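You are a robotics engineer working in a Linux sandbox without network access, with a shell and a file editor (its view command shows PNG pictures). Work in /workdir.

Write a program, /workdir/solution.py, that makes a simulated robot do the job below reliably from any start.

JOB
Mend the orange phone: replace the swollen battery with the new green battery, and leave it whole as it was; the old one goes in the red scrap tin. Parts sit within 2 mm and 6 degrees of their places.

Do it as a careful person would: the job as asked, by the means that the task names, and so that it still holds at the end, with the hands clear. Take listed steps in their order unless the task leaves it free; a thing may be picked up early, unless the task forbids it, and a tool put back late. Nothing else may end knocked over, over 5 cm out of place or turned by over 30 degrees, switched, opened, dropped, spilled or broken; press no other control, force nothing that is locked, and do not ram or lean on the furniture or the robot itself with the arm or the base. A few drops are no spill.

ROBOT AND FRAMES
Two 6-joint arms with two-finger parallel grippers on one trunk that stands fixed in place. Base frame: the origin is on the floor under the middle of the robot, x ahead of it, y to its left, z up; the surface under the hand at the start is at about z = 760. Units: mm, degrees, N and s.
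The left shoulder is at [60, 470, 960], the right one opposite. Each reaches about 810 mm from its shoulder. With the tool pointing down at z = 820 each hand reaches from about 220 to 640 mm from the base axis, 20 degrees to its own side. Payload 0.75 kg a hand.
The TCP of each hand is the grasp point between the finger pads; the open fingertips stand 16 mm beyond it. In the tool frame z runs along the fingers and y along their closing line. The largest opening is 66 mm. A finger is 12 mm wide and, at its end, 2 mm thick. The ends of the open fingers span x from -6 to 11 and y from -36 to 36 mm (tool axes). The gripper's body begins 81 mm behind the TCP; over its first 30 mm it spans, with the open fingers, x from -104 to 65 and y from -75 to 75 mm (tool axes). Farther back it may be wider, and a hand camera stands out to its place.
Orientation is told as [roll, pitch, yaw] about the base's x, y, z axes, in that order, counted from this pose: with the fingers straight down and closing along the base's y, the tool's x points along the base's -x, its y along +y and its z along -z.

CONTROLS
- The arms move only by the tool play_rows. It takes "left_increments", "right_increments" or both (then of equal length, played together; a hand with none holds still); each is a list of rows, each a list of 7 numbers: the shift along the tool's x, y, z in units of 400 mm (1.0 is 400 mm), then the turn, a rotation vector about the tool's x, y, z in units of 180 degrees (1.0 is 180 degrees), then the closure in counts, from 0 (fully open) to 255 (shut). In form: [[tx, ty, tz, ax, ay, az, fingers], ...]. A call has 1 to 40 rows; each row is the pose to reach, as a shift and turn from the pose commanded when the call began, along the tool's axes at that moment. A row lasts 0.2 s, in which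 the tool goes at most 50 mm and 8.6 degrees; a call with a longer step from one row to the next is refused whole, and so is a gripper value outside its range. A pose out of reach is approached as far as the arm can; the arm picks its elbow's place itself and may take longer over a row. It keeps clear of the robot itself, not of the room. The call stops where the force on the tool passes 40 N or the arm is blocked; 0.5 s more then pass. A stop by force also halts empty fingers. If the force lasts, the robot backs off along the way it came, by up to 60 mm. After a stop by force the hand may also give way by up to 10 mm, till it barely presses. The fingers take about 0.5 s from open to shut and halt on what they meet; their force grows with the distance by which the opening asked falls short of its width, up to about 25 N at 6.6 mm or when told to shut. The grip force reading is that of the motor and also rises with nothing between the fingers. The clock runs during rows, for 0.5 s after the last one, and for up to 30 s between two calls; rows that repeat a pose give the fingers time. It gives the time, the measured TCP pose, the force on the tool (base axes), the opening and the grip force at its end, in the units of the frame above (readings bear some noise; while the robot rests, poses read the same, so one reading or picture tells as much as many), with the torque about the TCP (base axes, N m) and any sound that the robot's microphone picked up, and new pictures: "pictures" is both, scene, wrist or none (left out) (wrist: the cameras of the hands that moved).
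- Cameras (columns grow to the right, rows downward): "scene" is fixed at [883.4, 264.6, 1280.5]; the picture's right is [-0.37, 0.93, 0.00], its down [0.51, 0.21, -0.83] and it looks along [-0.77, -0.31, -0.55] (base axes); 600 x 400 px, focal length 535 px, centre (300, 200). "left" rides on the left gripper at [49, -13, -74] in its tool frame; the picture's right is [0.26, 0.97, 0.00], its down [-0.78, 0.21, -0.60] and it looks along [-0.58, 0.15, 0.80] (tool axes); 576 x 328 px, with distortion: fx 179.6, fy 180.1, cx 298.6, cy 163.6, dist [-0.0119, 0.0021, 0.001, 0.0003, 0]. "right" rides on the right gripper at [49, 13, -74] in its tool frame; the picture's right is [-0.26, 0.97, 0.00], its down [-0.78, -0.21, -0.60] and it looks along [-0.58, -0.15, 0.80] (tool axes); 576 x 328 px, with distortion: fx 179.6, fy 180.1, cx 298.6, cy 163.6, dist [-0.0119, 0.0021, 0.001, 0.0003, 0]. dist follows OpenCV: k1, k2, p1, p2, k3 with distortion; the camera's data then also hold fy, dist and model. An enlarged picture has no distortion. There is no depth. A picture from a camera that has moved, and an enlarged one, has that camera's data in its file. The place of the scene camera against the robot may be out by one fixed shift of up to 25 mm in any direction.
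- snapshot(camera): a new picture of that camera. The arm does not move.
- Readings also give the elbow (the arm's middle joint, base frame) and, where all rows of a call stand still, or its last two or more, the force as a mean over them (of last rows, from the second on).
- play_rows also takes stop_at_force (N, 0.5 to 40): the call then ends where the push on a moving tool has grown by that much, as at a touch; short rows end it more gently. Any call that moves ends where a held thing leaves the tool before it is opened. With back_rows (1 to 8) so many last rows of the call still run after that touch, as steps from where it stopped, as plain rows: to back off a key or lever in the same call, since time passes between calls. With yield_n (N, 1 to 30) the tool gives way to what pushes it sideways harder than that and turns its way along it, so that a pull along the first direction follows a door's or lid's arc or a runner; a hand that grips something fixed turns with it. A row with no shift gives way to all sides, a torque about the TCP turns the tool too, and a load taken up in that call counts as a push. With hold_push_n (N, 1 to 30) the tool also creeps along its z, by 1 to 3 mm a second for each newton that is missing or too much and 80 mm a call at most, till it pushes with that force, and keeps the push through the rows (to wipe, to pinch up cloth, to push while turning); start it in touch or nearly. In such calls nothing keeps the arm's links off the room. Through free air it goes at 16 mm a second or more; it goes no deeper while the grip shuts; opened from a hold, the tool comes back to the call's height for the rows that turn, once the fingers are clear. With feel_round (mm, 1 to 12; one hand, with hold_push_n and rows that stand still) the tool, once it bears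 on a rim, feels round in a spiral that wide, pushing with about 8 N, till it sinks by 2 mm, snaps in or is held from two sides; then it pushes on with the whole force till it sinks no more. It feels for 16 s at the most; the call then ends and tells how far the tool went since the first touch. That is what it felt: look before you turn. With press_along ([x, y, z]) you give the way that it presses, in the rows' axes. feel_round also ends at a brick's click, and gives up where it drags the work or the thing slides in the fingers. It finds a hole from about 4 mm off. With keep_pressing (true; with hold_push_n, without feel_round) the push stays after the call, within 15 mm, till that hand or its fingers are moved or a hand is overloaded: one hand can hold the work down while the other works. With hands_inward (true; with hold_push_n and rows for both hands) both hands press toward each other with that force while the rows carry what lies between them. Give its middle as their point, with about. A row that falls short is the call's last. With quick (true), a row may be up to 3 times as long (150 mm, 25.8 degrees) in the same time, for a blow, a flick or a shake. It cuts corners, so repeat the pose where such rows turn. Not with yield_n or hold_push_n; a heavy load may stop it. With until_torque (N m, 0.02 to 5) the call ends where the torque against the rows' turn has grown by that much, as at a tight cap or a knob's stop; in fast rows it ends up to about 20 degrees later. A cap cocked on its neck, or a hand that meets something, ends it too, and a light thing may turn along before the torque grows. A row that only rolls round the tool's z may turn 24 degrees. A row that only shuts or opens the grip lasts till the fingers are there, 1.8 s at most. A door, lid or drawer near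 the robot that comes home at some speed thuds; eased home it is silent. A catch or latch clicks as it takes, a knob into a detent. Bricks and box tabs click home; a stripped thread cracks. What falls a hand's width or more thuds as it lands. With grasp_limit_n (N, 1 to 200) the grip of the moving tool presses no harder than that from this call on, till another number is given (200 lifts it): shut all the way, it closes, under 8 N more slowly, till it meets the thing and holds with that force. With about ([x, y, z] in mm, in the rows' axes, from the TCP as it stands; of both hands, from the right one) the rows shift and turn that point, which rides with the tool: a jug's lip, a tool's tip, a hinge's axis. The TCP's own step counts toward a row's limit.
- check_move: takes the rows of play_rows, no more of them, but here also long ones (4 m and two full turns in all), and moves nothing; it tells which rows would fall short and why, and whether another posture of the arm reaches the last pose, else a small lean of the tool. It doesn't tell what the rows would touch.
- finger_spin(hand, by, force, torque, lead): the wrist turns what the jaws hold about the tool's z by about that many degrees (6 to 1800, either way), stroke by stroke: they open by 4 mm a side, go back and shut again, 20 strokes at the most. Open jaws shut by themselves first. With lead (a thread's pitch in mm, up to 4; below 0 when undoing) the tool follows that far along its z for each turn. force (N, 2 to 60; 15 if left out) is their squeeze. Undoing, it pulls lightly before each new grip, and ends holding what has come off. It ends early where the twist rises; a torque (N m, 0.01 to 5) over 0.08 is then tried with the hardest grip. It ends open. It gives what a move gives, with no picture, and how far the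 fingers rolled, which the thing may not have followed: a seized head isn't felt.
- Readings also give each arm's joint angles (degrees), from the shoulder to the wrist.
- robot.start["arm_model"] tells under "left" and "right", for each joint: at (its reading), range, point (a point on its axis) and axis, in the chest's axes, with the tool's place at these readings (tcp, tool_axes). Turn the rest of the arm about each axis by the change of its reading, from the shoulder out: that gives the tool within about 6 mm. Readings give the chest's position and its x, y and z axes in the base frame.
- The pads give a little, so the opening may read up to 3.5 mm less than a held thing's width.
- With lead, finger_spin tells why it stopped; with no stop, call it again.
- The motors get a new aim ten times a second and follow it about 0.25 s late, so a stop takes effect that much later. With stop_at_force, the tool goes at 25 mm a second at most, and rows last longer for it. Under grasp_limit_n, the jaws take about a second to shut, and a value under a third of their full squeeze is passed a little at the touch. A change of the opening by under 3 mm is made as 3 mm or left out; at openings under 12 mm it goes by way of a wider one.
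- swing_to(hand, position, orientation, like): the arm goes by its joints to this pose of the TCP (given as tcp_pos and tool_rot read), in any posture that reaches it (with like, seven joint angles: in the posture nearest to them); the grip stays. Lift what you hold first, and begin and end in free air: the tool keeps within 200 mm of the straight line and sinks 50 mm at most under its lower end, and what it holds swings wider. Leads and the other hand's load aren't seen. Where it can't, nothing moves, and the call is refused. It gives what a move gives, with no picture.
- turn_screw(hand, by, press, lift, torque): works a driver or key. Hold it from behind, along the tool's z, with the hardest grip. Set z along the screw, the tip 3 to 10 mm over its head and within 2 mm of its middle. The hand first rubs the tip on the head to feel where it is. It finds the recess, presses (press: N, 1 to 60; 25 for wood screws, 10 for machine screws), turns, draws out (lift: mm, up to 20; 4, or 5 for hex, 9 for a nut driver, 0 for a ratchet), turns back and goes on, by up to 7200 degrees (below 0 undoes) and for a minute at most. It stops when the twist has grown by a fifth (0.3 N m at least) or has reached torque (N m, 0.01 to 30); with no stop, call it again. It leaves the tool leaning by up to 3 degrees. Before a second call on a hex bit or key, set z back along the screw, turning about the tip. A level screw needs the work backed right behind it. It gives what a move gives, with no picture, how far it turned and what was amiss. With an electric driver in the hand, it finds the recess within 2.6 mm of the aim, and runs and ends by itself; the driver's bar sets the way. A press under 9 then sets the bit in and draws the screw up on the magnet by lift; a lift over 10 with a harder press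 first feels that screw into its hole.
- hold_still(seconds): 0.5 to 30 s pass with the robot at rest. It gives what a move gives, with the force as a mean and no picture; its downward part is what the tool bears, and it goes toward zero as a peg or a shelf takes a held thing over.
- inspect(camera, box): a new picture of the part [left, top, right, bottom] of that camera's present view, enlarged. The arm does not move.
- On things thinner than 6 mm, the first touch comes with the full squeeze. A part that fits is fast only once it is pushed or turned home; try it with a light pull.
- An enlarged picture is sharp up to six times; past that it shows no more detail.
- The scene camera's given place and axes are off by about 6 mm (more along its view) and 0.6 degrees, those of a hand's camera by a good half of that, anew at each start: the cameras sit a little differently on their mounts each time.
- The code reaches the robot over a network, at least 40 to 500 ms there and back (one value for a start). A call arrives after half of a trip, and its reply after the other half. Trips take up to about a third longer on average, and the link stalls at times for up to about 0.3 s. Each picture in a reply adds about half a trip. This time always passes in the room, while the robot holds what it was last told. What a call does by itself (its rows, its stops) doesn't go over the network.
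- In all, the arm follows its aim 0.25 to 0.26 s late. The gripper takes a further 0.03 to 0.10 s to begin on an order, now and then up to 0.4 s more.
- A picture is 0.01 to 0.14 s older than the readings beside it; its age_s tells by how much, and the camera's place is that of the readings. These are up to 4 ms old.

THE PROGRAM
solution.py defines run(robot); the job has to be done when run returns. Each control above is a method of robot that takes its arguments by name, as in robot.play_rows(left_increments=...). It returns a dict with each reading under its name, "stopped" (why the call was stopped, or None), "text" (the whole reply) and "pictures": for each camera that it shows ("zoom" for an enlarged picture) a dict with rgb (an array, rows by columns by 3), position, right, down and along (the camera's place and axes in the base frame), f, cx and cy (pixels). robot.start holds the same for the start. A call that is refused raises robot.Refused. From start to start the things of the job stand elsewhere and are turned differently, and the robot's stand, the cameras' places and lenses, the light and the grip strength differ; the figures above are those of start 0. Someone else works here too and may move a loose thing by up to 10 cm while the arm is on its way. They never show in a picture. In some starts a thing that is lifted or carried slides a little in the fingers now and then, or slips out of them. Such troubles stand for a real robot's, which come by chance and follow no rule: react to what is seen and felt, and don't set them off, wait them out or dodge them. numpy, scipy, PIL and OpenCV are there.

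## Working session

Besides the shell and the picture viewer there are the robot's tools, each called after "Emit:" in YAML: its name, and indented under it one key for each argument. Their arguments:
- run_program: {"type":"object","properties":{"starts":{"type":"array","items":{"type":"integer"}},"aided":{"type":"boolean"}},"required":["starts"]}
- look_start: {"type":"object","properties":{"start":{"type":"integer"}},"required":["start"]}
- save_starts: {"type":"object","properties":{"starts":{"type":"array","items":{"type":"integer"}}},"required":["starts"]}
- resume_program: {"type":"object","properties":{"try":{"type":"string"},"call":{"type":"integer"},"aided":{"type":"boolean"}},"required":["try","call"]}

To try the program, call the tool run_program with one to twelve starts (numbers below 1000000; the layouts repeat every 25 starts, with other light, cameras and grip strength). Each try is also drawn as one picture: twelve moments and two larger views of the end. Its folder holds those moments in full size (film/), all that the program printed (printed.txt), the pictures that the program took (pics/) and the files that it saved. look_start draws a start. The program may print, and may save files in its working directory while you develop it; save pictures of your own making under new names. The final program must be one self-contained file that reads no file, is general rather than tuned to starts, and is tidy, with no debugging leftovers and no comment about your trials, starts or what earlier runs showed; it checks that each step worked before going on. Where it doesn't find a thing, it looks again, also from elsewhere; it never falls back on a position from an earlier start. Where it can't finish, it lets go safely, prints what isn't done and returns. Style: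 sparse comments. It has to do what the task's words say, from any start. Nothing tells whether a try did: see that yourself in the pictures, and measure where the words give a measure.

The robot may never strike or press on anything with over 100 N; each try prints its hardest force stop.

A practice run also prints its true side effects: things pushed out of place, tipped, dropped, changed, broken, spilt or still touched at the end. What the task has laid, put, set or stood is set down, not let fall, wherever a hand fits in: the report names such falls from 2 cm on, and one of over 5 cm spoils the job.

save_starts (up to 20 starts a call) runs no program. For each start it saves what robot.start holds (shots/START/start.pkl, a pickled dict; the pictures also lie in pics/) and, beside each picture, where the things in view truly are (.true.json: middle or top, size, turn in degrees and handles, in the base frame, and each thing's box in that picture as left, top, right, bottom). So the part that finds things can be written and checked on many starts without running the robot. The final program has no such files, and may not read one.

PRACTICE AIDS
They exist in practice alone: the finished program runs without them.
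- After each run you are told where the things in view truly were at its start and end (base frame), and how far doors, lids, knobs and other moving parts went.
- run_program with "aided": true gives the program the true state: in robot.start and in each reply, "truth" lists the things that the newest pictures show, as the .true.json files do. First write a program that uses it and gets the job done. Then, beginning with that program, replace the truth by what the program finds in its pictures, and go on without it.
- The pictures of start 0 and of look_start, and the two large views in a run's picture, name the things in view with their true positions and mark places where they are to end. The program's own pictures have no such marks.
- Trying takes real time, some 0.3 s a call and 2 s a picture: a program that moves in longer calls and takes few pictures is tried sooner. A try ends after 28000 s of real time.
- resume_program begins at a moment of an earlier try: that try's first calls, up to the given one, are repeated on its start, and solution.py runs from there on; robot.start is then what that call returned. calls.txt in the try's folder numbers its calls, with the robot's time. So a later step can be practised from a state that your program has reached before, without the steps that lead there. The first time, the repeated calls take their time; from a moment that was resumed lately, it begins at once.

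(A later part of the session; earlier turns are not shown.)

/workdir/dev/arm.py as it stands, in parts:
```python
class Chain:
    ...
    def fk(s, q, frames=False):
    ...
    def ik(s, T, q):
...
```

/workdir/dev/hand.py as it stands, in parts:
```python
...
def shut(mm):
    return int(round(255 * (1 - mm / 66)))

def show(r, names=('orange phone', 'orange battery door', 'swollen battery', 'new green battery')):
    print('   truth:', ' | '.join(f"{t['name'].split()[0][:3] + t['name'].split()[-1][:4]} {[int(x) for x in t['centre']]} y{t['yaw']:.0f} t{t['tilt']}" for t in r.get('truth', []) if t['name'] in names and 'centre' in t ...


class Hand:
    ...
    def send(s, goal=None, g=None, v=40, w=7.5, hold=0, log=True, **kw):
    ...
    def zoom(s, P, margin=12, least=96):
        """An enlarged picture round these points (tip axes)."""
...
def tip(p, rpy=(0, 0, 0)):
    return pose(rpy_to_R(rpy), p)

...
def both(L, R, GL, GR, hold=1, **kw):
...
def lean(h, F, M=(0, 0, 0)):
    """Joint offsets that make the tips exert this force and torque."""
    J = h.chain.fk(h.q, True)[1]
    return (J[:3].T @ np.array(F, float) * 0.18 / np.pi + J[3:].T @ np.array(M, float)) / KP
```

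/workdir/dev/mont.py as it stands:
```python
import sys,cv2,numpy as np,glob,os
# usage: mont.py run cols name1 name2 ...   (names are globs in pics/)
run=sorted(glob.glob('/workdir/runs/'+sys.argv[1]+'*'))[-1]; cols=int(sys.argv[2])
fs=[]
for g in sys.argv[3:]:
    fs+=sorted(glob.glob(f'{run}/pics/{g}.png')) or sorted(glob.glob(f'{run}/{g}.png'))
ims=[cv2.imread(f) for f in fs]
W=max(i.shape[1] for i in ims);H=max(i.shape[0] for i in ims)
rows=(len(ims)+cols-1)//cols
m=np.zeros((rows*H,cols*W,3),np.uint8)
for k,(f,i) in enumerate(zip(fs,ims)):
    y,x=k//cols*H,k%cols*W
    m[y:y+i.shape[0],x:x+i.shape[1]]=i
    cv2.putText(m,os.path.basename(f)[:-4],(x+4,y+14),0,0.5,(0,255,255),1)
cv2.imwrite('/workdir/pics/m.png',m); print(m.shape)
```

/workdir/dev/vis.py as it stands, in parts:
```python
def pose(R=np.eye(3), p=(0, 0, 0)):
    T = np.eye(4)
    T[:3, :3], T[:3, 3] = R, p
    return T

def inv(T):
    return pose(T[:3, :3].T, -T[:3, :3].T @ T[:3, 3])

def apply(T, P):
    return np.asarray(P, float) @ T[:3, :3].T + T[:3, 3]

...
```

View /workdir/pics/m.png

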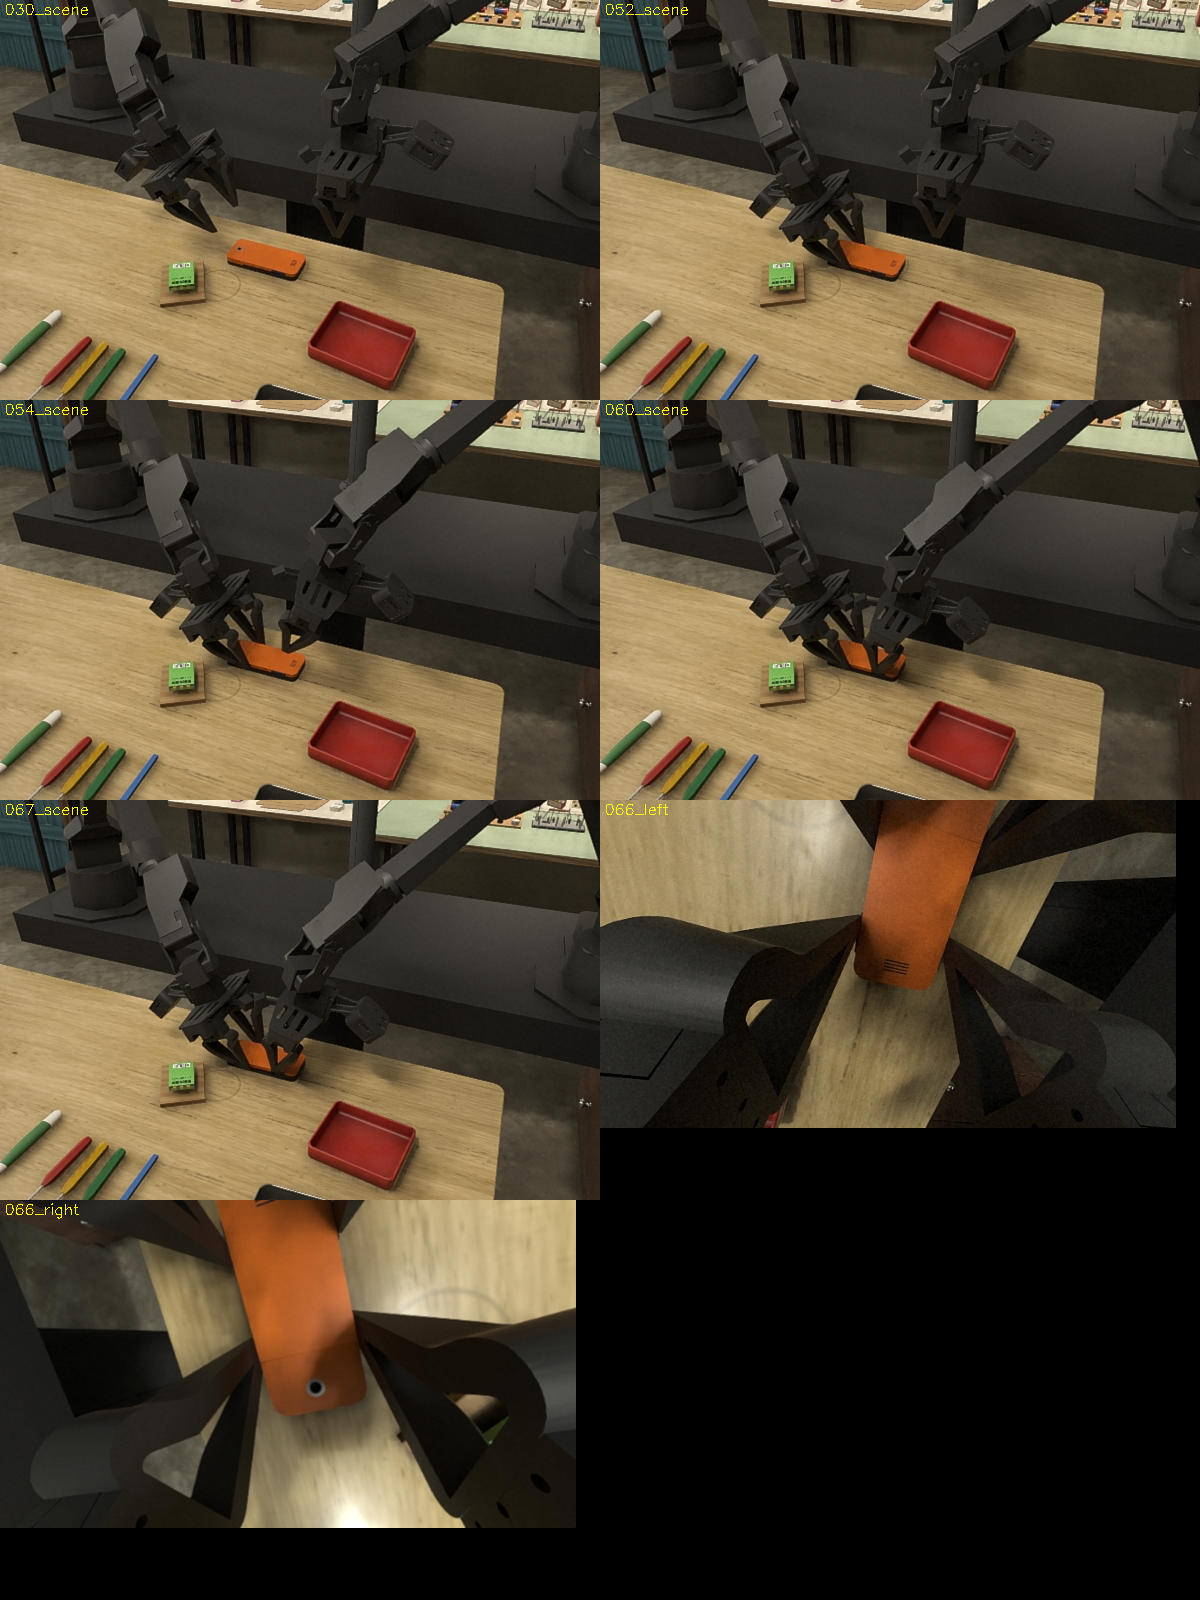

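```bash
cd /workdir; cat > dev/harness.py <<'E'
class Counted:
    def __init__(s, robot, n=0):
        s._r, s.n, s.start, s.Refused = robot, n, robot.start, robot.Refused
    def __getattr__(s, k):
        f = getattr(s._r, k)
        def g(*a, **kw):
            s.n += 1
            return f(*a, **kw)
        return g

def save(name, robot, L, R, **kw):
    pickle.dump({h.side: {k: v for k, v in h.__dict__.items() if k not in ('robot', 'chain', 'r', 'pic')} for h in (L, R)} | kw | {'n': robot.n}, open(name + '.pkl', 'wb'))
    print('CHECKPOINT', name, robot.n)

def load(robot, run, name, n=None):
    import glob
    d = pickle.load(open(sorted(glob.glob(f'/workdir/runs/{run}*'))[-1] + f'/{name}.pkl', 'rb'))
    robot = Counted(robot, d.get('n', n))
    L = Hand(robot, 'left', robot.start); R = Hand(robot, 'right', robot.start)
    for h in (L, R):
        h.__dict__.update(d[h.side])
    return robot, L, R, d
E
cat > dev/e3.py <<'E'
def run(robot):
    robot, L, R, d = load(robot, '017', 'state', 51)
    W, WR = d['W'], d['WR']
    T0 = L.T.copy()
    for k in range(12):
        r = both(L, R, L.chain.fk(L.qc + lean(L, [0, 0, 3.0])), R.chain.fk(R.qc + lean(R, [0, 0, -4.0 if k < 4 else 0])), hold=2); show(r)
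        if L.T[2, 3] - T0[2, 3] > 9: break
    robot.snapshot(camera='left'); robot.snapshot(camera='right')
    L.send(pose(p=[0, 0, 12]) @ L.cmd, v=6, hold=2, pictures='both'); show(L.r)
    L.send(pose(p=[0, 110, 20]) @ L.cmd, v=15, hold=2, pictures='both'); show(L.r)
    save('dooroff', robot, L, R, W=W, WR=WR)
    R.zoom(apply(inv(R.T) @ WR, [[-56, -24, 9], [30, 24, 9], [-56, 24, 9], [30, -24, 9]]))
    R.send(R.chain.fk(R.q), hold=2)
    R.send(g=0, hold=4)
    R.send(WR @ tip([30, 0, 40], [0, 30, 0]), v=15, hold=2)
    box = np.array([[u, v, z] for u in (-56, 56) for v in (-24, 24) for z in (0, 14)])
    R.zoom(apply(inv(R.T) @ WR, box)); show(R.r)
    pickle.dump((R.T, R.mount), open('v0.pkl', 'wb'))
    for k, (p, rpy) in enumerate((([20, 45, 45], [-30, 20, 0]), ([-10, 35, 30], [-35, 0, 50]), ([0, 0, 40], [0, 0, 90]), ([0, 45, 25], [0, -15, 90]))):
        R.send(WR @ tip(p, rpy), v=25, hold=2)
        R.zoom(apply(inv(R.T) @ WR, box))
        pickle.dump((R.T, R.mount), open(f'v{k + 1}.pkl', 'wb'))
    r = robot.snapshot(camera='scene')
    print([t for t in r['truth'] if 'swollen' in t['name'] or 'phone' in t['name']])
E
cat > mk.sh <<'E'
cat dev/base.py dev/vis.py dev/hand.py dev/arm.py dev/harness.py dev/$1.py > solution.py
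E
sh mk.sh e3
```

```text
(no output)
```

Emit:
resume_program:
  try: "017_start0"
  call: 51
  aided: true

```text
start 0: the program ran to its end; ended at 106 s after 30 calls; force stops 0; side effects: rp cover is still touched; picture: runs/018_start0/film.png
truly, at the start (base frame, mm): orange phone middle [422.0, 54.0, 767.0], turned -109.0 degrees; new green battery middle [419.0, -75.0, 779.0], turned -59.0 degrees; orange battery door middle [408.0, 59.0, 772.0], turned -109.0 degrees; red scrap tin top [437.0, 191.0, 764.0], turned -97.0 degrees; battery rest middle [419.0, -75.0, 768.0], turned -59.0 degrees; red scrap tin middle [437.0, 191.0, 771.0], turned -97.0 degrees; star screwdriver middle [612.0, -102.0, 765.0], turned 1.0 degrees; flat screwdriver middle [612.0, -74.0, 765.0], turned 4.0 degrees; cross-head screwdriver middle [612.0, -130.0, 765.0], turned -2.0 degrees
truly, at the end (base frame, mm): orange phone middle [336.0, 10.0, 779.0], turned -179.0 degrees; new green battery middle [419.0, -75.0, 779.0], turned -59.0 degrees; orange battery door middle [336.0, 26.0, 781.0], turned -179.0 degrees; red scrap tin top [437.0, 191.0, 764.0], turned -97.0 degrees; battery rest middle [419.0, -75.0, 768.0], turned -59.0 degrees; red scrap tin middle [437.0, 191.0, 771.0], turned -97.0 degrees; flat screwdriver middle [612.0, -74.0, 765.0], turned 4.0 degrees; star screwdriver middle [612.0, -102.0, 765.0], turned 1.0 degrees; plastic pry tool middle [610.0, -35.0, 762.0], turned 2.0 degrees; cross-head screwdriver middle [612.0, -130.0, 765.0], turned -2.0 degrees; cleaning brush middle [620.0, -195.0, 768.0], turned 0.0 degrees; scrap tray middle [610.0, 210.0, 775.0], turned -87.0 degrees; small steel dish middle [650.0,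 -275.0, 774.0], turned -90.0 degrees; black test lead middle [660.0, -382.0, 765.0]
 48.8  
t86.0 right at [335.98  -3.16 762.35] lag [26.17 21.73 37.42  4.46 -2.63 -2.38] F [-0.14 -5.   33.11] M [0.29, -0.03, -0.06] open 47.7  
   truth: oraphon [336, 11, 770] y179 t3 | newbatt [419, -75, 779] y-59 t0 | oradoor [337, 26, 776] y179 t4
t88.4 left g255 at [336.48  34.76 777.41] lag [ -9.25  25.35 -50.24   5.86   2.79  -1.18] F [ -1.23   3.16 -21.02] open 48.8 25.3  
   truth: oraphon [337, 11, 771] y179 t5 | newbatt [419, -75, 779] y-59 t0 | oradoor [337, 26, 778] y178 t5
   command lost
t90.3 left g255 at [332.41  39.63 774.4 ] lag [0. 0. 0. 0. 0. 0.] F [-0.9  4.2 -1.9] open 48.9 24.9 stopped in row 4 (left hand): the arm was blocked; the commanded pose is now the measured one ['stops so far: 1', 'stopped in row 4 (left hand): the arm was blocked; the commanded pose is now the measured one']
   truth: oraphon [334, 13, 770] y-179 t1 | newbatt [419, -75, 779] y-59 t0 | oradoor [334, 29, 775] y-179 t1
CHECKPOINT dooroff 67
t92.6 right g255 at [348.77   4.65 773.96] lag [12.8   7.81 11.61  0.92 -2.27  1.35] F [-2.49 -4.35 -8.51] open 47.7 25.0  ['stops so far: 1']
t94.6 right g0 at [351.98  13.76 788.91] lag [16.   16.92 26.56  3.08 -1.76 -0.7 ] F [-1.42 -0.18 -3.01] open 66.0 0.1  ['stops so far: 1']
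t96.4 right g0 at [353.55   3.46 830.96] lag [22.76 16.74 29.82  3.81 -2.63 -1.89] F [ 2.02  3.03 -1.74] open 65.7 0.0  ['stops so far: 1']
   truth: oraphon [336, 10, 779] y-179 t9 | newbatt [419, -75, 779] y-59 t0 | oradoor [336, 26, 781] y-179 t9
t99.1 right g0 at [398.4   10.38 851.84] lag [22.64 13.86 45.    4.38 -3.44 -1.79] F [-3.35 -4.01  0.31] open 65.7 0.1  ['stops so far: 1']
   command lost
t101.0 right g0 at [396.57  12.89 851.41] lag [0. 0. 0. 0. 0. 0.] F [-1.9 -2.3  0.4] open 65.7 0.1  ['right hand out of reach, approached as far as the arm can: row 2 (row 2: joint 2 at its end (1 is at the shoulder); short by 7.0 mm and 8.0 degrees)', 'stops so far: 1']
t102.7 right g0 at [388.99  11.88 840.12] lag [ 57.97  -4.84  39.66  -2.7   31.39 -72.17] F [-1.8 -1.6 -0.5] open 65.7 0.1  ['right hand out of reach, approached as far as the arm can: row 2 (row 2: joint 2 at its end (1 is at the shoulder); short by 6.0 mm and 7.0 degrees)', 'stops so far: 1']
t105.0 right g0 at [392.21 -26.64 814.93] lag [ 15.9  -42.69  28.54  -2.05  31.71 -72.08] F [-0.26 -0.46  0.47] open 65.7 0.0  ['stops so far: 1']
[{'name': 'orange phone', 'centre': [336.0, 10.0, 779.0], 'size': [48.0, 112.0, 14.0], 'yaw': -179.0, 'tilt': 9, 'foot_top_z': [763.0, 795.0]}]
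```

```bash
cd /workdir; head -42 runs/018_start0/printed.txt | cut -c1-200; ls runs/018_start0/pics/*.png | xargs -n1 basename | tr '\n' ' '; python3 dev/mont.py 018 3 '*left' '*right' '*scene'
```

```text
t70.3 left at [330.92  39.52 769.87] lag [ 1.04  4.81  2.77  0.18 -0.2   0.4 ] F [-3.1   4.07  1.94] M [0.06, 0.12, 0.0] open 48.8  
t70.3 right at [332.04  -0.45 762.25] lag [14.23 12.92 19.12  2.21 -1.55 -0.9 ] F [-1.63 -4.76 16.23] M [-0.09, -0.62, -0.23] open 47.7  
   truth: oraphon [332, 15, 767] y-180 t0 | newbatt [419, -75, 779] y-59 t0 | oradoor [332, 30, 772] y-180 t0
t71.8 left at [330.91  39.45 769.96] lag [-0.52  7.19 -1.37  0.81  0.11  0.24] F [-3.12  4.62 -4.85] M [0.07, -0.12, 0.01] open 48.8  
t71.8 right at [332.04  -0.45 762.25] lag [16.85 16.7  25.27  2.97 -1.98 -1.07] F [ 0.72 -1.05 19.99] M [0.17, -0.09, -0.03] open 47.7  
   truth: oraphon [332, 15, 767] y-180 t0 | newbatt [419, -75, 779] y-59 t0 | oradoor [332, 30, 772] y-180 t0
t73.2 left at [331.    39.57 769.95] lag [-1.96  9.74 -5.65  1.45  0.41  0.09] F [-3.74  6.14 -9.37] M [0.0, -0.17, 0.05] open 48.8  
t73.2 right at [332.06  -0.45 762.25] lag [19.54 20.53 31.34  3.72 -2.42 -1.34] F [ 0.36 -2.14 25.68] M [0.16, -0.11, -0.08] open 47.7  
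   truth: oraphon [332, 15, 767] y-180 t0 | newbatt [419, -75, 779] y-59 t0 | oradoor [332, 30, 772] y-180 t0
t74.6 left at [331.1   39.37 770.25] lag [-3.36 11.92 -9.65  1.98  0.72  0.04] F [-4.08  8.07 -2.51] M [0.21, 0.01, -0.13] open 48.8  ['heard: pop']
t74.6 right at [332.06  -0.55 762.15] lag [22.25 24.34 37.23  4.48 -2.86 -1.51] F [ 2.16  1.59 25.01] M [0.23, -0.11, -0.04] open 47.7  ['heard: pop']
   truth: oraphon [332, 15, 767] y-180 t0 | newbatt [419, -75, 779] y-59 t0 | oradoor [332, 30, 772] y-180 t1
t76.0 left at [331.27  39.25 770.36] lag [ -4.67  14.16 -13.87   2.41   1.03  -0.22] F [-4.49  8.9  -3.15] M [0.18, 0.04, -0.12] open 48.8  
t76.0 right at [332.06  -0.55 762.15] lag [22.25 24.34 37.23  4.48 -2.86 -1.51] F [ 2.18  2.06 23.72] M [0.26, -0.15, -0.06] open 47.7  
   truth: oraphon [332, 15, 767] y-180 t0 | newbatt [419, -75, 779] y-59 t0 | oradoor [332, 30, 772] y180 t1
t77.4 left at [331.35  39.12 770.27] lag [ -6.05  16.36 -18.33   2.85   1.35  -0.37] F [ -5.4    8.85 -10.97] M [0.13, -0.28, 0.02] open 48.8  ['heard: snap']
t77.4 right at [332.18  -0.55 762.25] lag [22.37 24.34 37.33  4.48 -2.86 -1.61] F [ 1.88  1.01 29.46] M [0.28, -0.19, -0.05] open 47.7  ['heard: snap']
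   truth: oraphon [332, 15, 767] y-180 t0 | newbatt [419, -75, 779] y-59 t0 | oradoor [332, 30, 772] y180 t1
t78.8 left at [331.28  39.15 770.26] lag [ -7.55  18.68 -22.75   3.48   1.55  -0.4 ] F [-4.14  8.15 -8.84] M [0.07, 0.15, -0.17] open 48.8  
t78.8 right at [332.16  -0.65 762.15] lag [22.35 24.24 37.23  4.48 -2.86 -1.51] F [ 1.02 -0.17 26.34] M [0.32, -0.29, -0.1] open 47.7  
   truth: oraphon [332, 14, 767] y-180 t0 | newbatt [419, -75, 779] y-59 t0 | oradoor [332, 30, 772] y180 t1
t80.3 left at [332.09  38.97 771.05] lag [ -8.17  20.77 -26.41   4.11   1.74  -0.62] F [ -4.99   9.02 -15.46] M [0.11, 0.09, -0.22] open 48.8  
t80.3 right at [332.69  -0.85 762.55] lag [22.89 24.03 37.63  4.47 -2.78 -1.77] F [ 0.79 -1.65 31.4 ] M [0.29, 0.01, -0.02] open 47.8  
   truth: oraphon [332, 14, 768] y180 t1 | newbatt [419, -75, 779] y-59 t0 | oradoor [333, 29, 773] y180 t1
t81.7 left at [332.52  38.4  771.69] lag [ -9.13  22.43 -30.25   4.36   2.17  -0.9 ] F [ -3.95   7.67 -16.19] M [0.29, 0.03, -0.21] open 48.8  
t81.7 right at [333.02  -1.06 762.55] lag [23.22 23.83 37.63  4.46 -2.7  -2.03] F [ 0.14 -2.67 32.29] M [0.31, -0.09, -0.06] open 47.7  
   truth: oraphon [333, 14, 768] y180 t1 | newbatt [419, -75, 779] y-59 t0 | oradoor [333, 29, 773] y179 t1
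t83.1 left at [334.26  37.06 773.31] lag [ -8.76  23.3  -33.15   4.78   2.18  -1.18] F [ -4.86   9.64 -16.77] M [0.17, 0.15, -0.27] open 48.8  
t83.1 right at [334.54  -1.86 762.55] lag [24.73 23.03 37.62  4.46 -2.62 -2.18] F [-0.11 -4.13 32.67] M [0.27, -0.05, -0.03] open 47.7  
   truth: oraphon [335, 13, 769] y179 t2 | newbatt [419, -75, 779] y-59 t0 | oradoor [335, 28, 774] y179 t3
t84.5 left at [334.49  36.96 773.61] lag [ -9.89  25.39 -37.43   5.31   2.39  -1.2 ] F [ -2.94   7.24 -17.25] M [0.25, 0.18, -0.23] open 48.8  
t84.5 right at [334.76  -1.96 762.55] lag [24.95 22.93 37.62  4.46 -2.62 -2.28] F [ 0.32 -4.3  33.2 ] M [0.35, -0.03, -0.06] open 47.7  
   truth: oraphon [335, 13, 769] y179 t2 | newbatt [419, -75, 779] y-59 t0 | oradoor [335, 27, 775] y179 t3
t86.0 left at [336.01  35.51 775.34] lag [ -9.71  26.1  -40.31   5.65   2.62  -1.23] F [ -3.74   8.21 -17.14] M [0.27, 0.19, -0.32] open 48.8  
t86.0 right at [335.98  -3.16 762.35] lag [26.17 21.73 37.42  4.46 -2.63 -2.38] F [-0.14 -5.   33.11] M [0.29, -0.03, -0.06] open 47.7  
   truth: oraphon [336, 11, 770] y179 t3 | newbatt [419, -75, 779] y-59 t0 | oradoor [337, 26, 776] y179 t4
t88.4 left g255 at [336.48  34.76 777.41] lag [ -9.25  25.35 -50.24   5.86   2.79  -1.18] F [ -1.23   3.16 -21.02] open 48.8 25.3  
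   truth: oraphon [337, 11, 771] y179 t5 | newbatt [419, -75, 779] y-59 t0 | oradoor [337, 26, 778] y178 t5
   command lost
t90.3 left g255 at [332.41  39.63 774.4 ] lag [0. 0. 0. 0. 0. 0.] F [-0.9  4.2 -1.9] open 48.9 24.9 stopped in row 4 (left hand): the arm was blocked; the commanded pose is now the measured one ['stop
   truth: oraphon [334, 13, 770] y-179 t1 | newbatt [419, -75, 779] y-59 t0 | oradoor [334, 29, 775] y-179 t1
CHECKPOINT dooroff 67
066_zoom.png 082_left.png 083_right.png 084_left.png 084_scene.png 085_left.png 085_scene.png 086_zoom.png 091_zoom.png 093_zoom.png 095_zoom.png 098_zoom.png 100_zoom.png 101_scene.png (1200, 1800, 3)
```

View /workdir/pics/m.png

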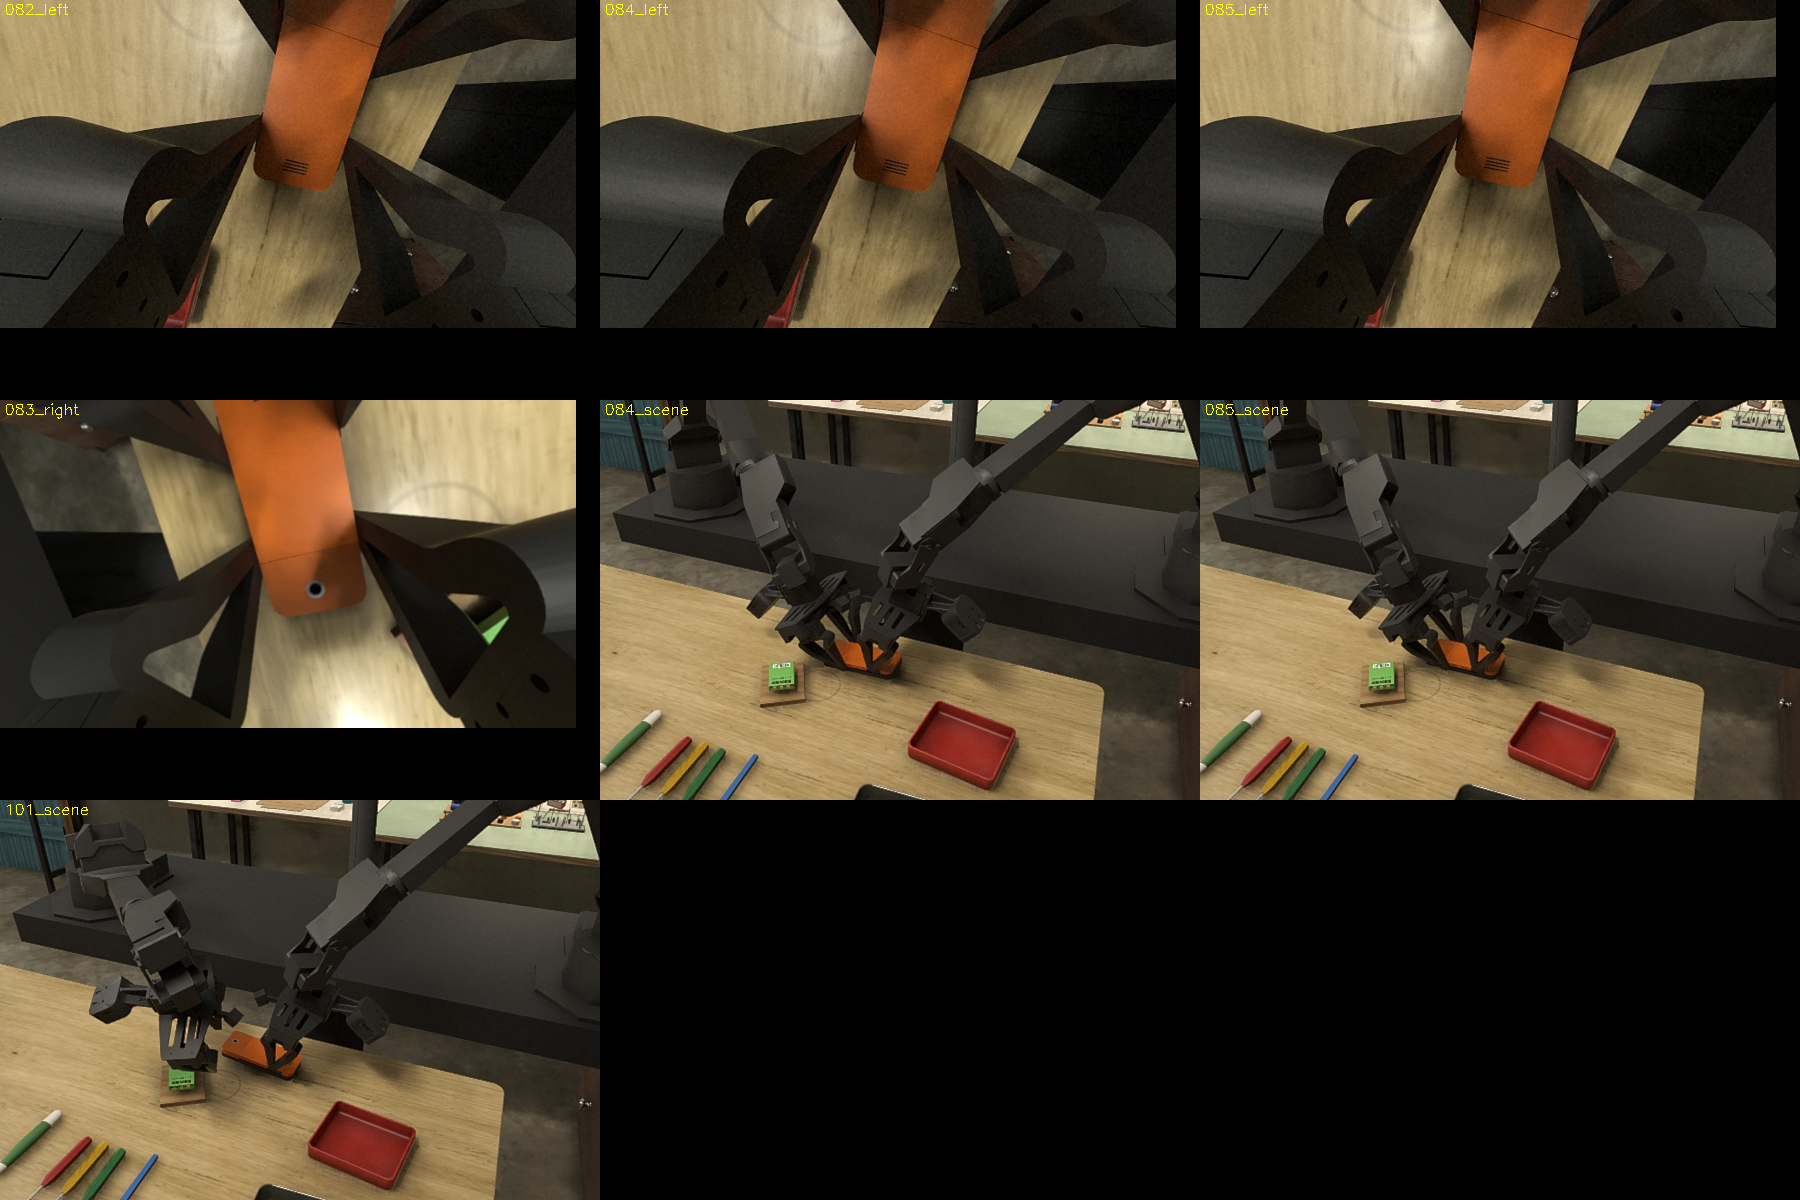

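```bash
cd /workdir; cut -c1-210 runs/013_start0/printed.txt | sed -n 1,45p; cat > dev/e3.py <<'E'
def run(robot):
    robot, L, R, d = load(robot, '017', 'state', 51)
    W, WR = d['W'], d['WR']
    T0 = L.T.copy()
    for k in range(8):
        r = both(L, R, L.chain.fk(L.qc + lean(L, [0, 0, 3.0])), R.chain.fk(R.qc + lean(R, [0, 0, -4.0 if k < 3 else 0])), hold=2); show(r)
        if 'pop' in r['text']: break
    R.g = shut(54)
    r = both(L, R, L.cmd, R.cmd, hold=3); show(r)
    for k in range(3):
        if L.T[2, 3] - T0[2, 3] > 9: break
        L.send(L.chain.fk(L.qc + lean(L, [0, 0, 3.0])), hold=2); show(L.r)
    robot.snapshot(camera='left'); robot.snapshot(camera='right')
    L.send(pose(p=[0, 0, 12]) @ L.cmd, v=6, hold=2, pictures='both'); show(L.r)
    L.send(pose(p=[0, 110, 20]) @ L.cmd, v=15, hold=2, pictures='both'); show(L.r)
    save('dooroff', robot, L, R, W=W, WR=WR)
    R.zoom(apply(inv(R.T) @ WR, [[-56, -24, 9], [30, 24, 9], [-56, 24, 9], [30, -24, 9]]))
E
sh mk.sh e3
```

```text
['stopped', 'text', 'time_s', 'left_tcp_pos', 'left_tool_rot', 'left_ft_force', 'left_mean force', 'left_torque', 'left_opening', 'left_finger_force', 'left_joint angles', 'left_elbow', 'right_tcp_pos', 'right_
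2125
t63.2 left at [325.88  44.79 768.62] lag [-3.97 -5.69  0.52 -0.31 -0.08  0.1 ] F [ 2.4  -7.86  0.4 ] open 48.9  
t63.2 right at [325.6  -27.7  766.61] lag [-3.67  4.85  0.44  0.19  0.1   0.25] F [ 2.19  6.37 -0.01] open 47.7  
   truth: phone [325.0, 14.0, 767.0] y-179.0 t1 [48.0, 112.0, 14.0] | battery [419.0, -75.0, 779.0] y-59.0 t0 [34.0, 53.0, 5.0] | door [325.0, 30.0, 772.0] y-180.0 t1 [50.0, 82.0, 5.0]
t64.9 left at [323.11  44.65 770.16] lag [ -6.74 -10.83   2.56  -0.82  -0.24  -0.11] F [  2.65 -10.47  -0.4 ] open 48.9  
t64.9 right at [322.78 -28.08 769.03] lag [-6.49  9.47  3.36  0.29  0.11  0.35] F [ 1.51  8.59 -1.62] open 47.7  
   truth: phone [322.0, 14.0, 769.0] y-180.0 t1 [48.0, 112.0, 14.0] | battery [419.0, -75.0, 779.0] y-59.0 t0 [34.0, 53.0, 5.0] | door [322.0, 29.0, 774.0] y-180.0 t1 [50.0, 82.0, 5.0]
t66.6 left at [320.44  45.02 772.62] lag [ -9.4  -15.46   5.52  -1.63  -0.37  -0.11] F [  2.84 -14.26  -3.11] open 48.9  
t66.6 right at [320.02 -27.99 771.81] lag [-9.26 14.56  6.64  0.7   0.06  0.7 ] F [ 1.   12.09 -1.57] open 47.7  
   truth: phone [320.0, 15.0, 772.0] y-180.0 t1 [48.0, 112.0, 14.0] | battery [419.0, -75.0, 779.0] y-59.0 t0 [34.0, 53.0, 5.0] | door [320.0, 30.0, 776.0] y-180.0 t2 [50.0, 82.0, 5.0]
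t68.3 left at [316.87  44.89 775.09] lag [-12.97 -20.58   8.49  -2.45  -0.51  -0.2 ] F [  2.77 -17.3   -3.02] open 49.0  
t68.3 right at [316.54 -28.28 774.52] lag [-12.73  19.27   9.85   1.2    0.1    1.  ] F [ 1.71 15.66 -1.35] open 47.6  
   truth: phone [316.0, 14.0, 775.0] y-179.0 t2 [48.0, 112.0, 14.0] | battery [419.0, -75.0, 779.0] y-59.0 t0 [34.0, 53.0, 5.0] | door [316.0, 30.0, 779.0] y-180.0 t2 [50.0, 82.0, 5.0]
t70.1 left at [317.14  48.92 775.58] lag [-12.7  -21.56   9.48  -2.36  -0.6   -0.9 ] F [  2.24 -17.62  -2.32] open 49.0  ['heard: pop, pop']
t70.1 right at [316.89 -35.41 773.28] lag [-12.38  17.14   9.11   1.     0.     1.35] F [ 1.71 15.5  -1.46] open 47.8  ['heard: pop, pop']
   truth: phone [317.0, 8.0, 771.0] y-180.0 t4 [48.0, 112.0, 14.0] | battery [419.0, -75.0, 779.0] y-59.0 t0 [34.0, 53.0, 5.0] | door [317.0, 32.0, 780.0] y-180.0 t6 [50.0, 82.0, 5.0] | battery [317.0, 19.0, 77
t71.7 left at [330.57  66.61 776.03] lag [ 0.72 -8.87 10.43 -1.66 -0.78  0.09] F [ 1.23 -4.64  4.41] open 49.0  
t71.7 right at [326.93 -53.44 766.17] lag [-2.34  4.1   2.5   0.06  0.53 -0.3 ] F [ 1.4   4.48 -0.41] open 47.7  
   truth: phone [327.0, -10.0, 768.0] y-180.0 t1 [48.0, 112.0, 14.0] | battery [419.0, -75.0, 779.0] y-59.0 t0 [34.0, 53.0, 5.0] | door [329.0, 54.0, 793.0] y180.0 t51 [50.0, 82.0, 5.0] | battery [328.0, 28.0, 
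t73.5 left at [330.08  70.64 775.92] lag [ 0.23 -9.84 10.82 -1.56 -0.78  0.19] F [ 2.97 -6.16  3.83] open 49.0  
t73.5 right at [326.32 -57.41 766.2 ] lag [-2.95  5.13  3.03  0.17  0.36 -0.1 ] F [1.46 3.05 1.1 ] open 47.7  
   truth: phone [326.0, -14.0, 768.0] y-180.0 t2 [48.0, 112.0, 14.0] | battery [419.0, -75.0, 779.0] y-59.0 t0 [34.0, 53.0, 5.0] | door [329.0, 58.0, 793.0] y180.0 t51 [50.0, 82.0, 5.0] | battery [327.0, 29.0, 
t75.2 left at [329.01  74.51 776.23] lag [ -0.83 -10.97  11.63  -1.67  -0.88   0.29] F [ 2.61 -6.56  4.61] open 49.0  
t75.2 right at [327.75 -61.52 766.1 ] lag [-1.52  6.03  3.43  0.18  0.27 -0.15] F [1.14 2.92 1.72] open 47.7  
   truth: phone [328.0, -18.0, 768.0] y-180.0 t2 [48.0, 112.0, 14.0] | battery [419.0, -75.0, 779.0] y-59.0 t0 [34.0, 53.0, 5.0] | door [328.0, 62.0, 793.0] y-180.0 t52 [50.0, 82.0, 5.0] | battery [325.0, 37.0,
t76.9 left at [328.69  79.61 776.03] lag [ -1.16 -10.86  11.93  -1.66  -0.78   0.29] F [ 2.27 -6.73  4.21] open 49.0  
t76.9 right at [327.42 -68.21 766.2 ] lag [-1.85  4.33  4.03  0.17  0.36 -0.1 ] F [1.51 2.86 0.53] open 47.7  
   truth: phone [328.0, -24.0, 768.0] y-180.0 t2 [48.0, 112.0, 14.0] | battery [419.0, -75.0, 779.0] y-59.0 t0 [34.0, 53.0, 5.0] | door [327.0, 67.0, 793.0] y-180.0 t52 [50.0, 82.0, 5.0] | battery [324.0, 42.0,
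```

Emit:
resume_program:
  try: "017_start0"
  call: 51
  aided: true

```text
start 0: the program ran to its end; ended at 86 s after 12 calls; force stops 0; side effects: rp cover is still touched; picture: runs/019_start0/film.png
truly, at the start (base frame, mm): orange phone middle [422.0, 54.0, 767.0], turned -109.0 degrees; new green battery middle [419.0, -75.0, 779.0], turned -59.0 degrees; orange battery door middle [408.0, 59.0, 772.0], turned -109.0 degrees; red scrap tin top [437.0, 191.0, 764.0], turned -97.0 degrees; battery rest middle [419.0, -75.0, 768.0], turned -59.0 degrees; red scrap tin middle [437.0, 191.0, 771.0], turned -97.0 degrees; star screwdriver middle [612.0, -102.0, 765.0], turned 1.0 degrees; flat screwdriver middle [612.0, -74.0, 765.0], turned 4.0 degrees; cross-head screwdriver middle [612.0, -130.0, 765.0], turned -2.0 degrees
truly, at the end (base frame, mm): orange phone middle [332.0, 9.0, 767.0], turned -180.0 degrees; new green battery middle [419.0, -75.0, 779.0], turned -59.0 degrees; orange battery door middle [339.0, 123.0, 819.0], turned -179.0 degrees; swollen battery middle [332.0, 19.0, 769.0], turned -180.0 degrees; red scrap tin top [437.0, 191.0, 764.0], turned -97.0 degrees; battery rest middle [419.0, -75.0, 768.0], turned -59.0 degrees; red scrap tin middle [437.0, 191.0, 771.0], turned -97.0 degrees; flat screwdriver middle [612.0, -74.0, 765.0], turned 4.0 degrees; star screwdriver middle [612.0, -102.0, 765.0], turned 1.0 degrees; plastic pry tool middle [610.0, -35.0, 762.0], turned 2.0 degrees; cross-head screwdriver middle [612.0, -130.0, 765.0], turned -2.0 degrees; scrap tray middle [610.0, 210.0, 775.0], turned -87.0 degrees; cleaning brush middle [620.0, -195.0, 768.0], turned 0.0 degrees
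 t0 | newbatt [419, -75, 779] y-59 t0 | oradoor [332, 30, 772] y-180 t0
t71.8 left at [331.01  39.75 769.76] lag [-0.42  7.49 -1.57  0.81  0.11  0.24] F [-3.24  5.36 -4.04] M [0.04, -0.12, 0.03] open 48.8  
t71.8 right at [331.94  -0.35 762.45] lag [16.75 16.8  25.47  2.97 -1.98 -1.07] F [ 0.82 -0.9  18.4 ] M [0.17, -0.11, 0.0] open 47.7  
   truth: oraphon [332, 15, 767] y-180 t0 | newbatt [419, -75, 779] y-59 t0 | oradoor [332, 30, 772] y-180 t0
t73.2 left at [331.49  39.47 770.85] lag [-1.47  9.63 -4.75  1.45  0.41 -0.01] F [-4.2   6.93 -7.06] M [0.11, -0.06, -0.03] open 48.9  ['heard: pop']
t73.2 right at [332.19  -0.45 762.35] lag [19.67 20.54 31.44  3.72 -2.51 -1.39] F [ 0.41 -1.95 24.84] M [0.27, 0.2, 0.14] open 47.8  ['heard: pop']
   truth: oraphon [332, 15, 767] y-180 t0 | newbatt [419, -75, 779] y-59 t0 | oradoor [332, 30, 772] y-180 t1
t75.0 left at [331.79  35.57 773.11] lag [-1.16  5.73 -2.49  1.03  0.25 -0.26] F [-2.44  3.21 -0.48] M [0.12, 0.12, -0.09] open 48.8  
t75.0 right at [329.6   -0.71 762.29] lag [17.08 20.28 31.38  3.44 -2.4  -0.54] F [-0.19 -1.39 22.06] M [0.17, -0.25, -0.06] open 53.2  
   truth: oraphon [332, 11, 767] y180 t0 | newbatt [419, -75, 779] y-59 t0 | oradoor [332, 26, 775] y180 t0
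t76.4 left g255 at [331.52  33.84 773.58] lag [-2.95  6.42 -6.36  1.06  0.51 -0.2 ] F [-2.44  3.28 -2.42] open 48.8 25.2  
   truth: oraphon [332, 9, 767] y180 t0 | newbatt [419, -75, 779] y-59 t0 | oradoor [332, 24, 775] y180 t0
t77.8 left g255 at [331.45  33.46 773.86] lag [ -4.53   8.45 -10.46   1.71   0.81  -0.05] F [-3.1   4.97 -2.29] open 48.8 25.2  
   truth: oraphon [332, 9, 767] y-180 t0 | newbatt [419, -75, 779] y-59 t0 | oradoor [332, 24, 776] y-180 t0
t79.2 left g255 at [331.47  33.36 773.86] lag [ -6.    10.71 -14.89   2.25   1.13  -0.01] F [-2.85  4.28 -3.09] open 48.8 25.6  
   truth: oraphon [332, 9, 767] y-180 t0 | newbatt [419, -75, 779] y-59 t0 | oradoor [332, 24, 776] y-180 t0
t81.8 left g255 at [333.52  27.9  790.82] lag [-3.94  5.25 -9.94  1.19  0.44 -0.11] F [-1.21  0.38 -2.53] open 48.8 24.6  
   truth: oraphon [332, 9, 767] y-180 t0 | newbatt [419, -75, 779] y-59 t0 | oradoor [334, 18, 791] y180 t6 | swobatt [332, 19, 769] y-180 t0
t84.9 left g255 at [337.69 132.99 821.01] lag [ 0.23  0.34  0.25 -0.06 -0.03  0.25] F [ 2.7  -2.5  -1.56] open 48.8 25.1  
   truth: oraphon [332, 9, 767] y-180 t0 | newbatt [419, -75, 779] y-59 t0 | oradoor [339, 123, 819] y-179 t9 | swobatt [332, 19, 769] y-180 t0
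CHECKPOINT dooroff 62
```

```bash
cd /workdir; ls runs/019_start0/pics/*.png | xargs -n1 basename | tr '\n' ' '; python3 dev/mont.py 019 3 '*left' '*right' '*scene' '*zoom'
```

```text
067_zoom.png 077_left.png 078_right.png 079_left.png 079_scene.png 080_left.png 080_scene.png 081_zoom.png (1200, 1800, 3)
```

View /workdir/pics/m.png

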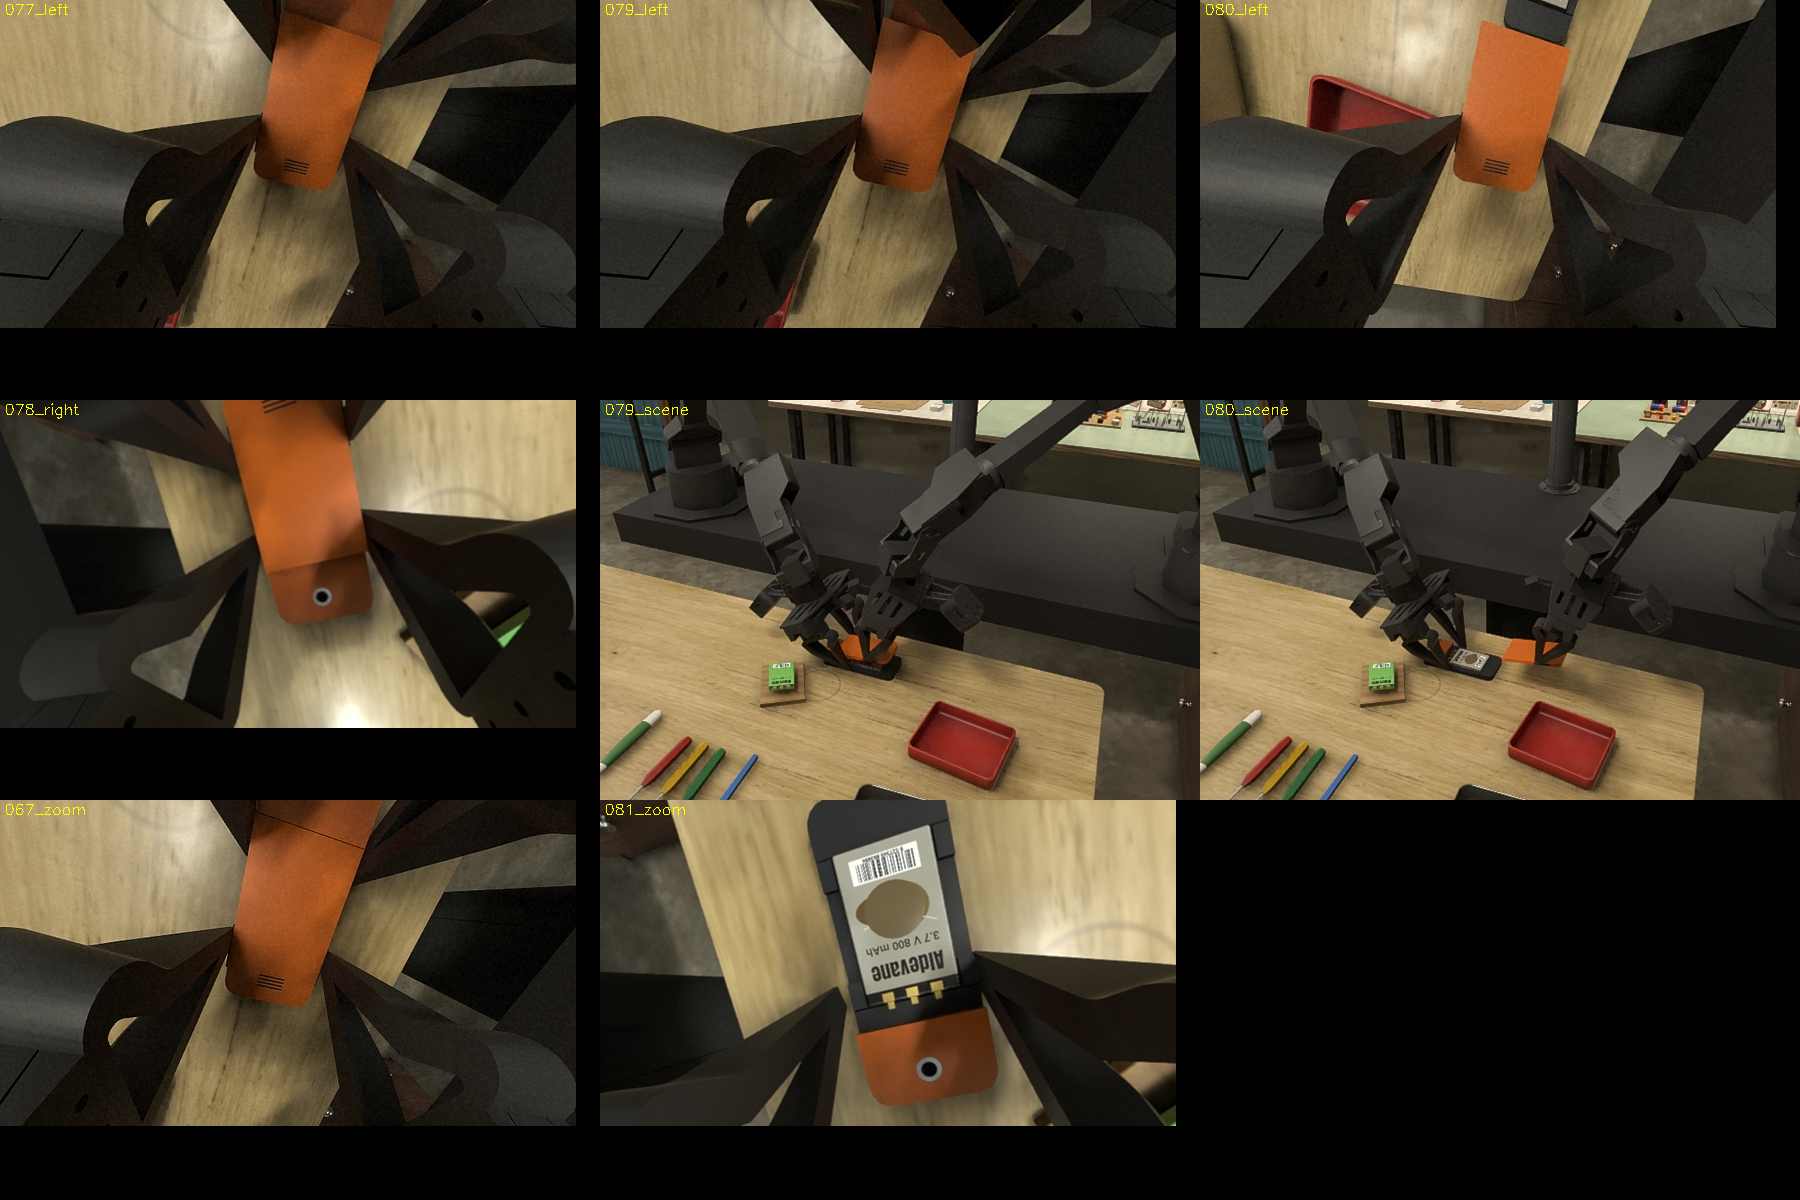

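```bash
cd /workdir; cat > dev/e4.py <<'E'
def run(robot):
    robot, L, R, d = load(robot, '019', 'dooroff')
    W, WR = d['W'], d['WR']
    WR = pose(p=[0, -5, 0]) @ WR
    L.send(pose(p=[0, 110, 40]) @ L.cmd, v=15, hold=2)
    R.send(R.chain.fk(R.q), hold=2, g=0)
    box = np.array([[u, v, z] for u in (-56, 56) for v in (-24, 24) for z in (0, 14)])
    for k, (p, rpy) in enumerate((([25, 0, 35], [0, 30, 0]), ([20, -35, 25], [-35, 15, 0]), ([-5, -40, 25], [0, 10, 90]),  ([0, -30, 20], [0, -15, 110]), ([10, 0, 30], [0, -20, 170]))):
        G = WR @ tip(p, rpy)
        if R.chain.ik(G, R.q) is None or R.chain.ik(G, R.q)[1] > 69:
            print('skip', k, R.chain.ik(G, R.q)); continue
        R.send([pose(p=[0, 0, 30]) @ R.cmd, pose(p=[0, 0, 30]) @ G, G], v=25, hold=2)
        pic = R.zoom(apply(inv(R.T) @ WR, box), margin=4)
        pickle.dump((pic, inv(R.T @ R.mount) @ WR), open(f'v{k}.pkl', 'wb'))
        pic = R.zoom(apply(inv(R.T) @ WR, box * [0.5, 1, 1] - [28, 0, 0]), margin=4)
        pickle.dump((pic, inv(R.T @ R.mount) @ WR), open(f'w{k}.pkl', 'wb'))
    r = robot.inspect(camera='scene', box=[220, 220, 340, 300])
    print([t for t in r['truth'] if 'swollen' in t['name'] or 'phone' in t['name']])
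E
sh mk.sh e4
```

```text
(no output)
```

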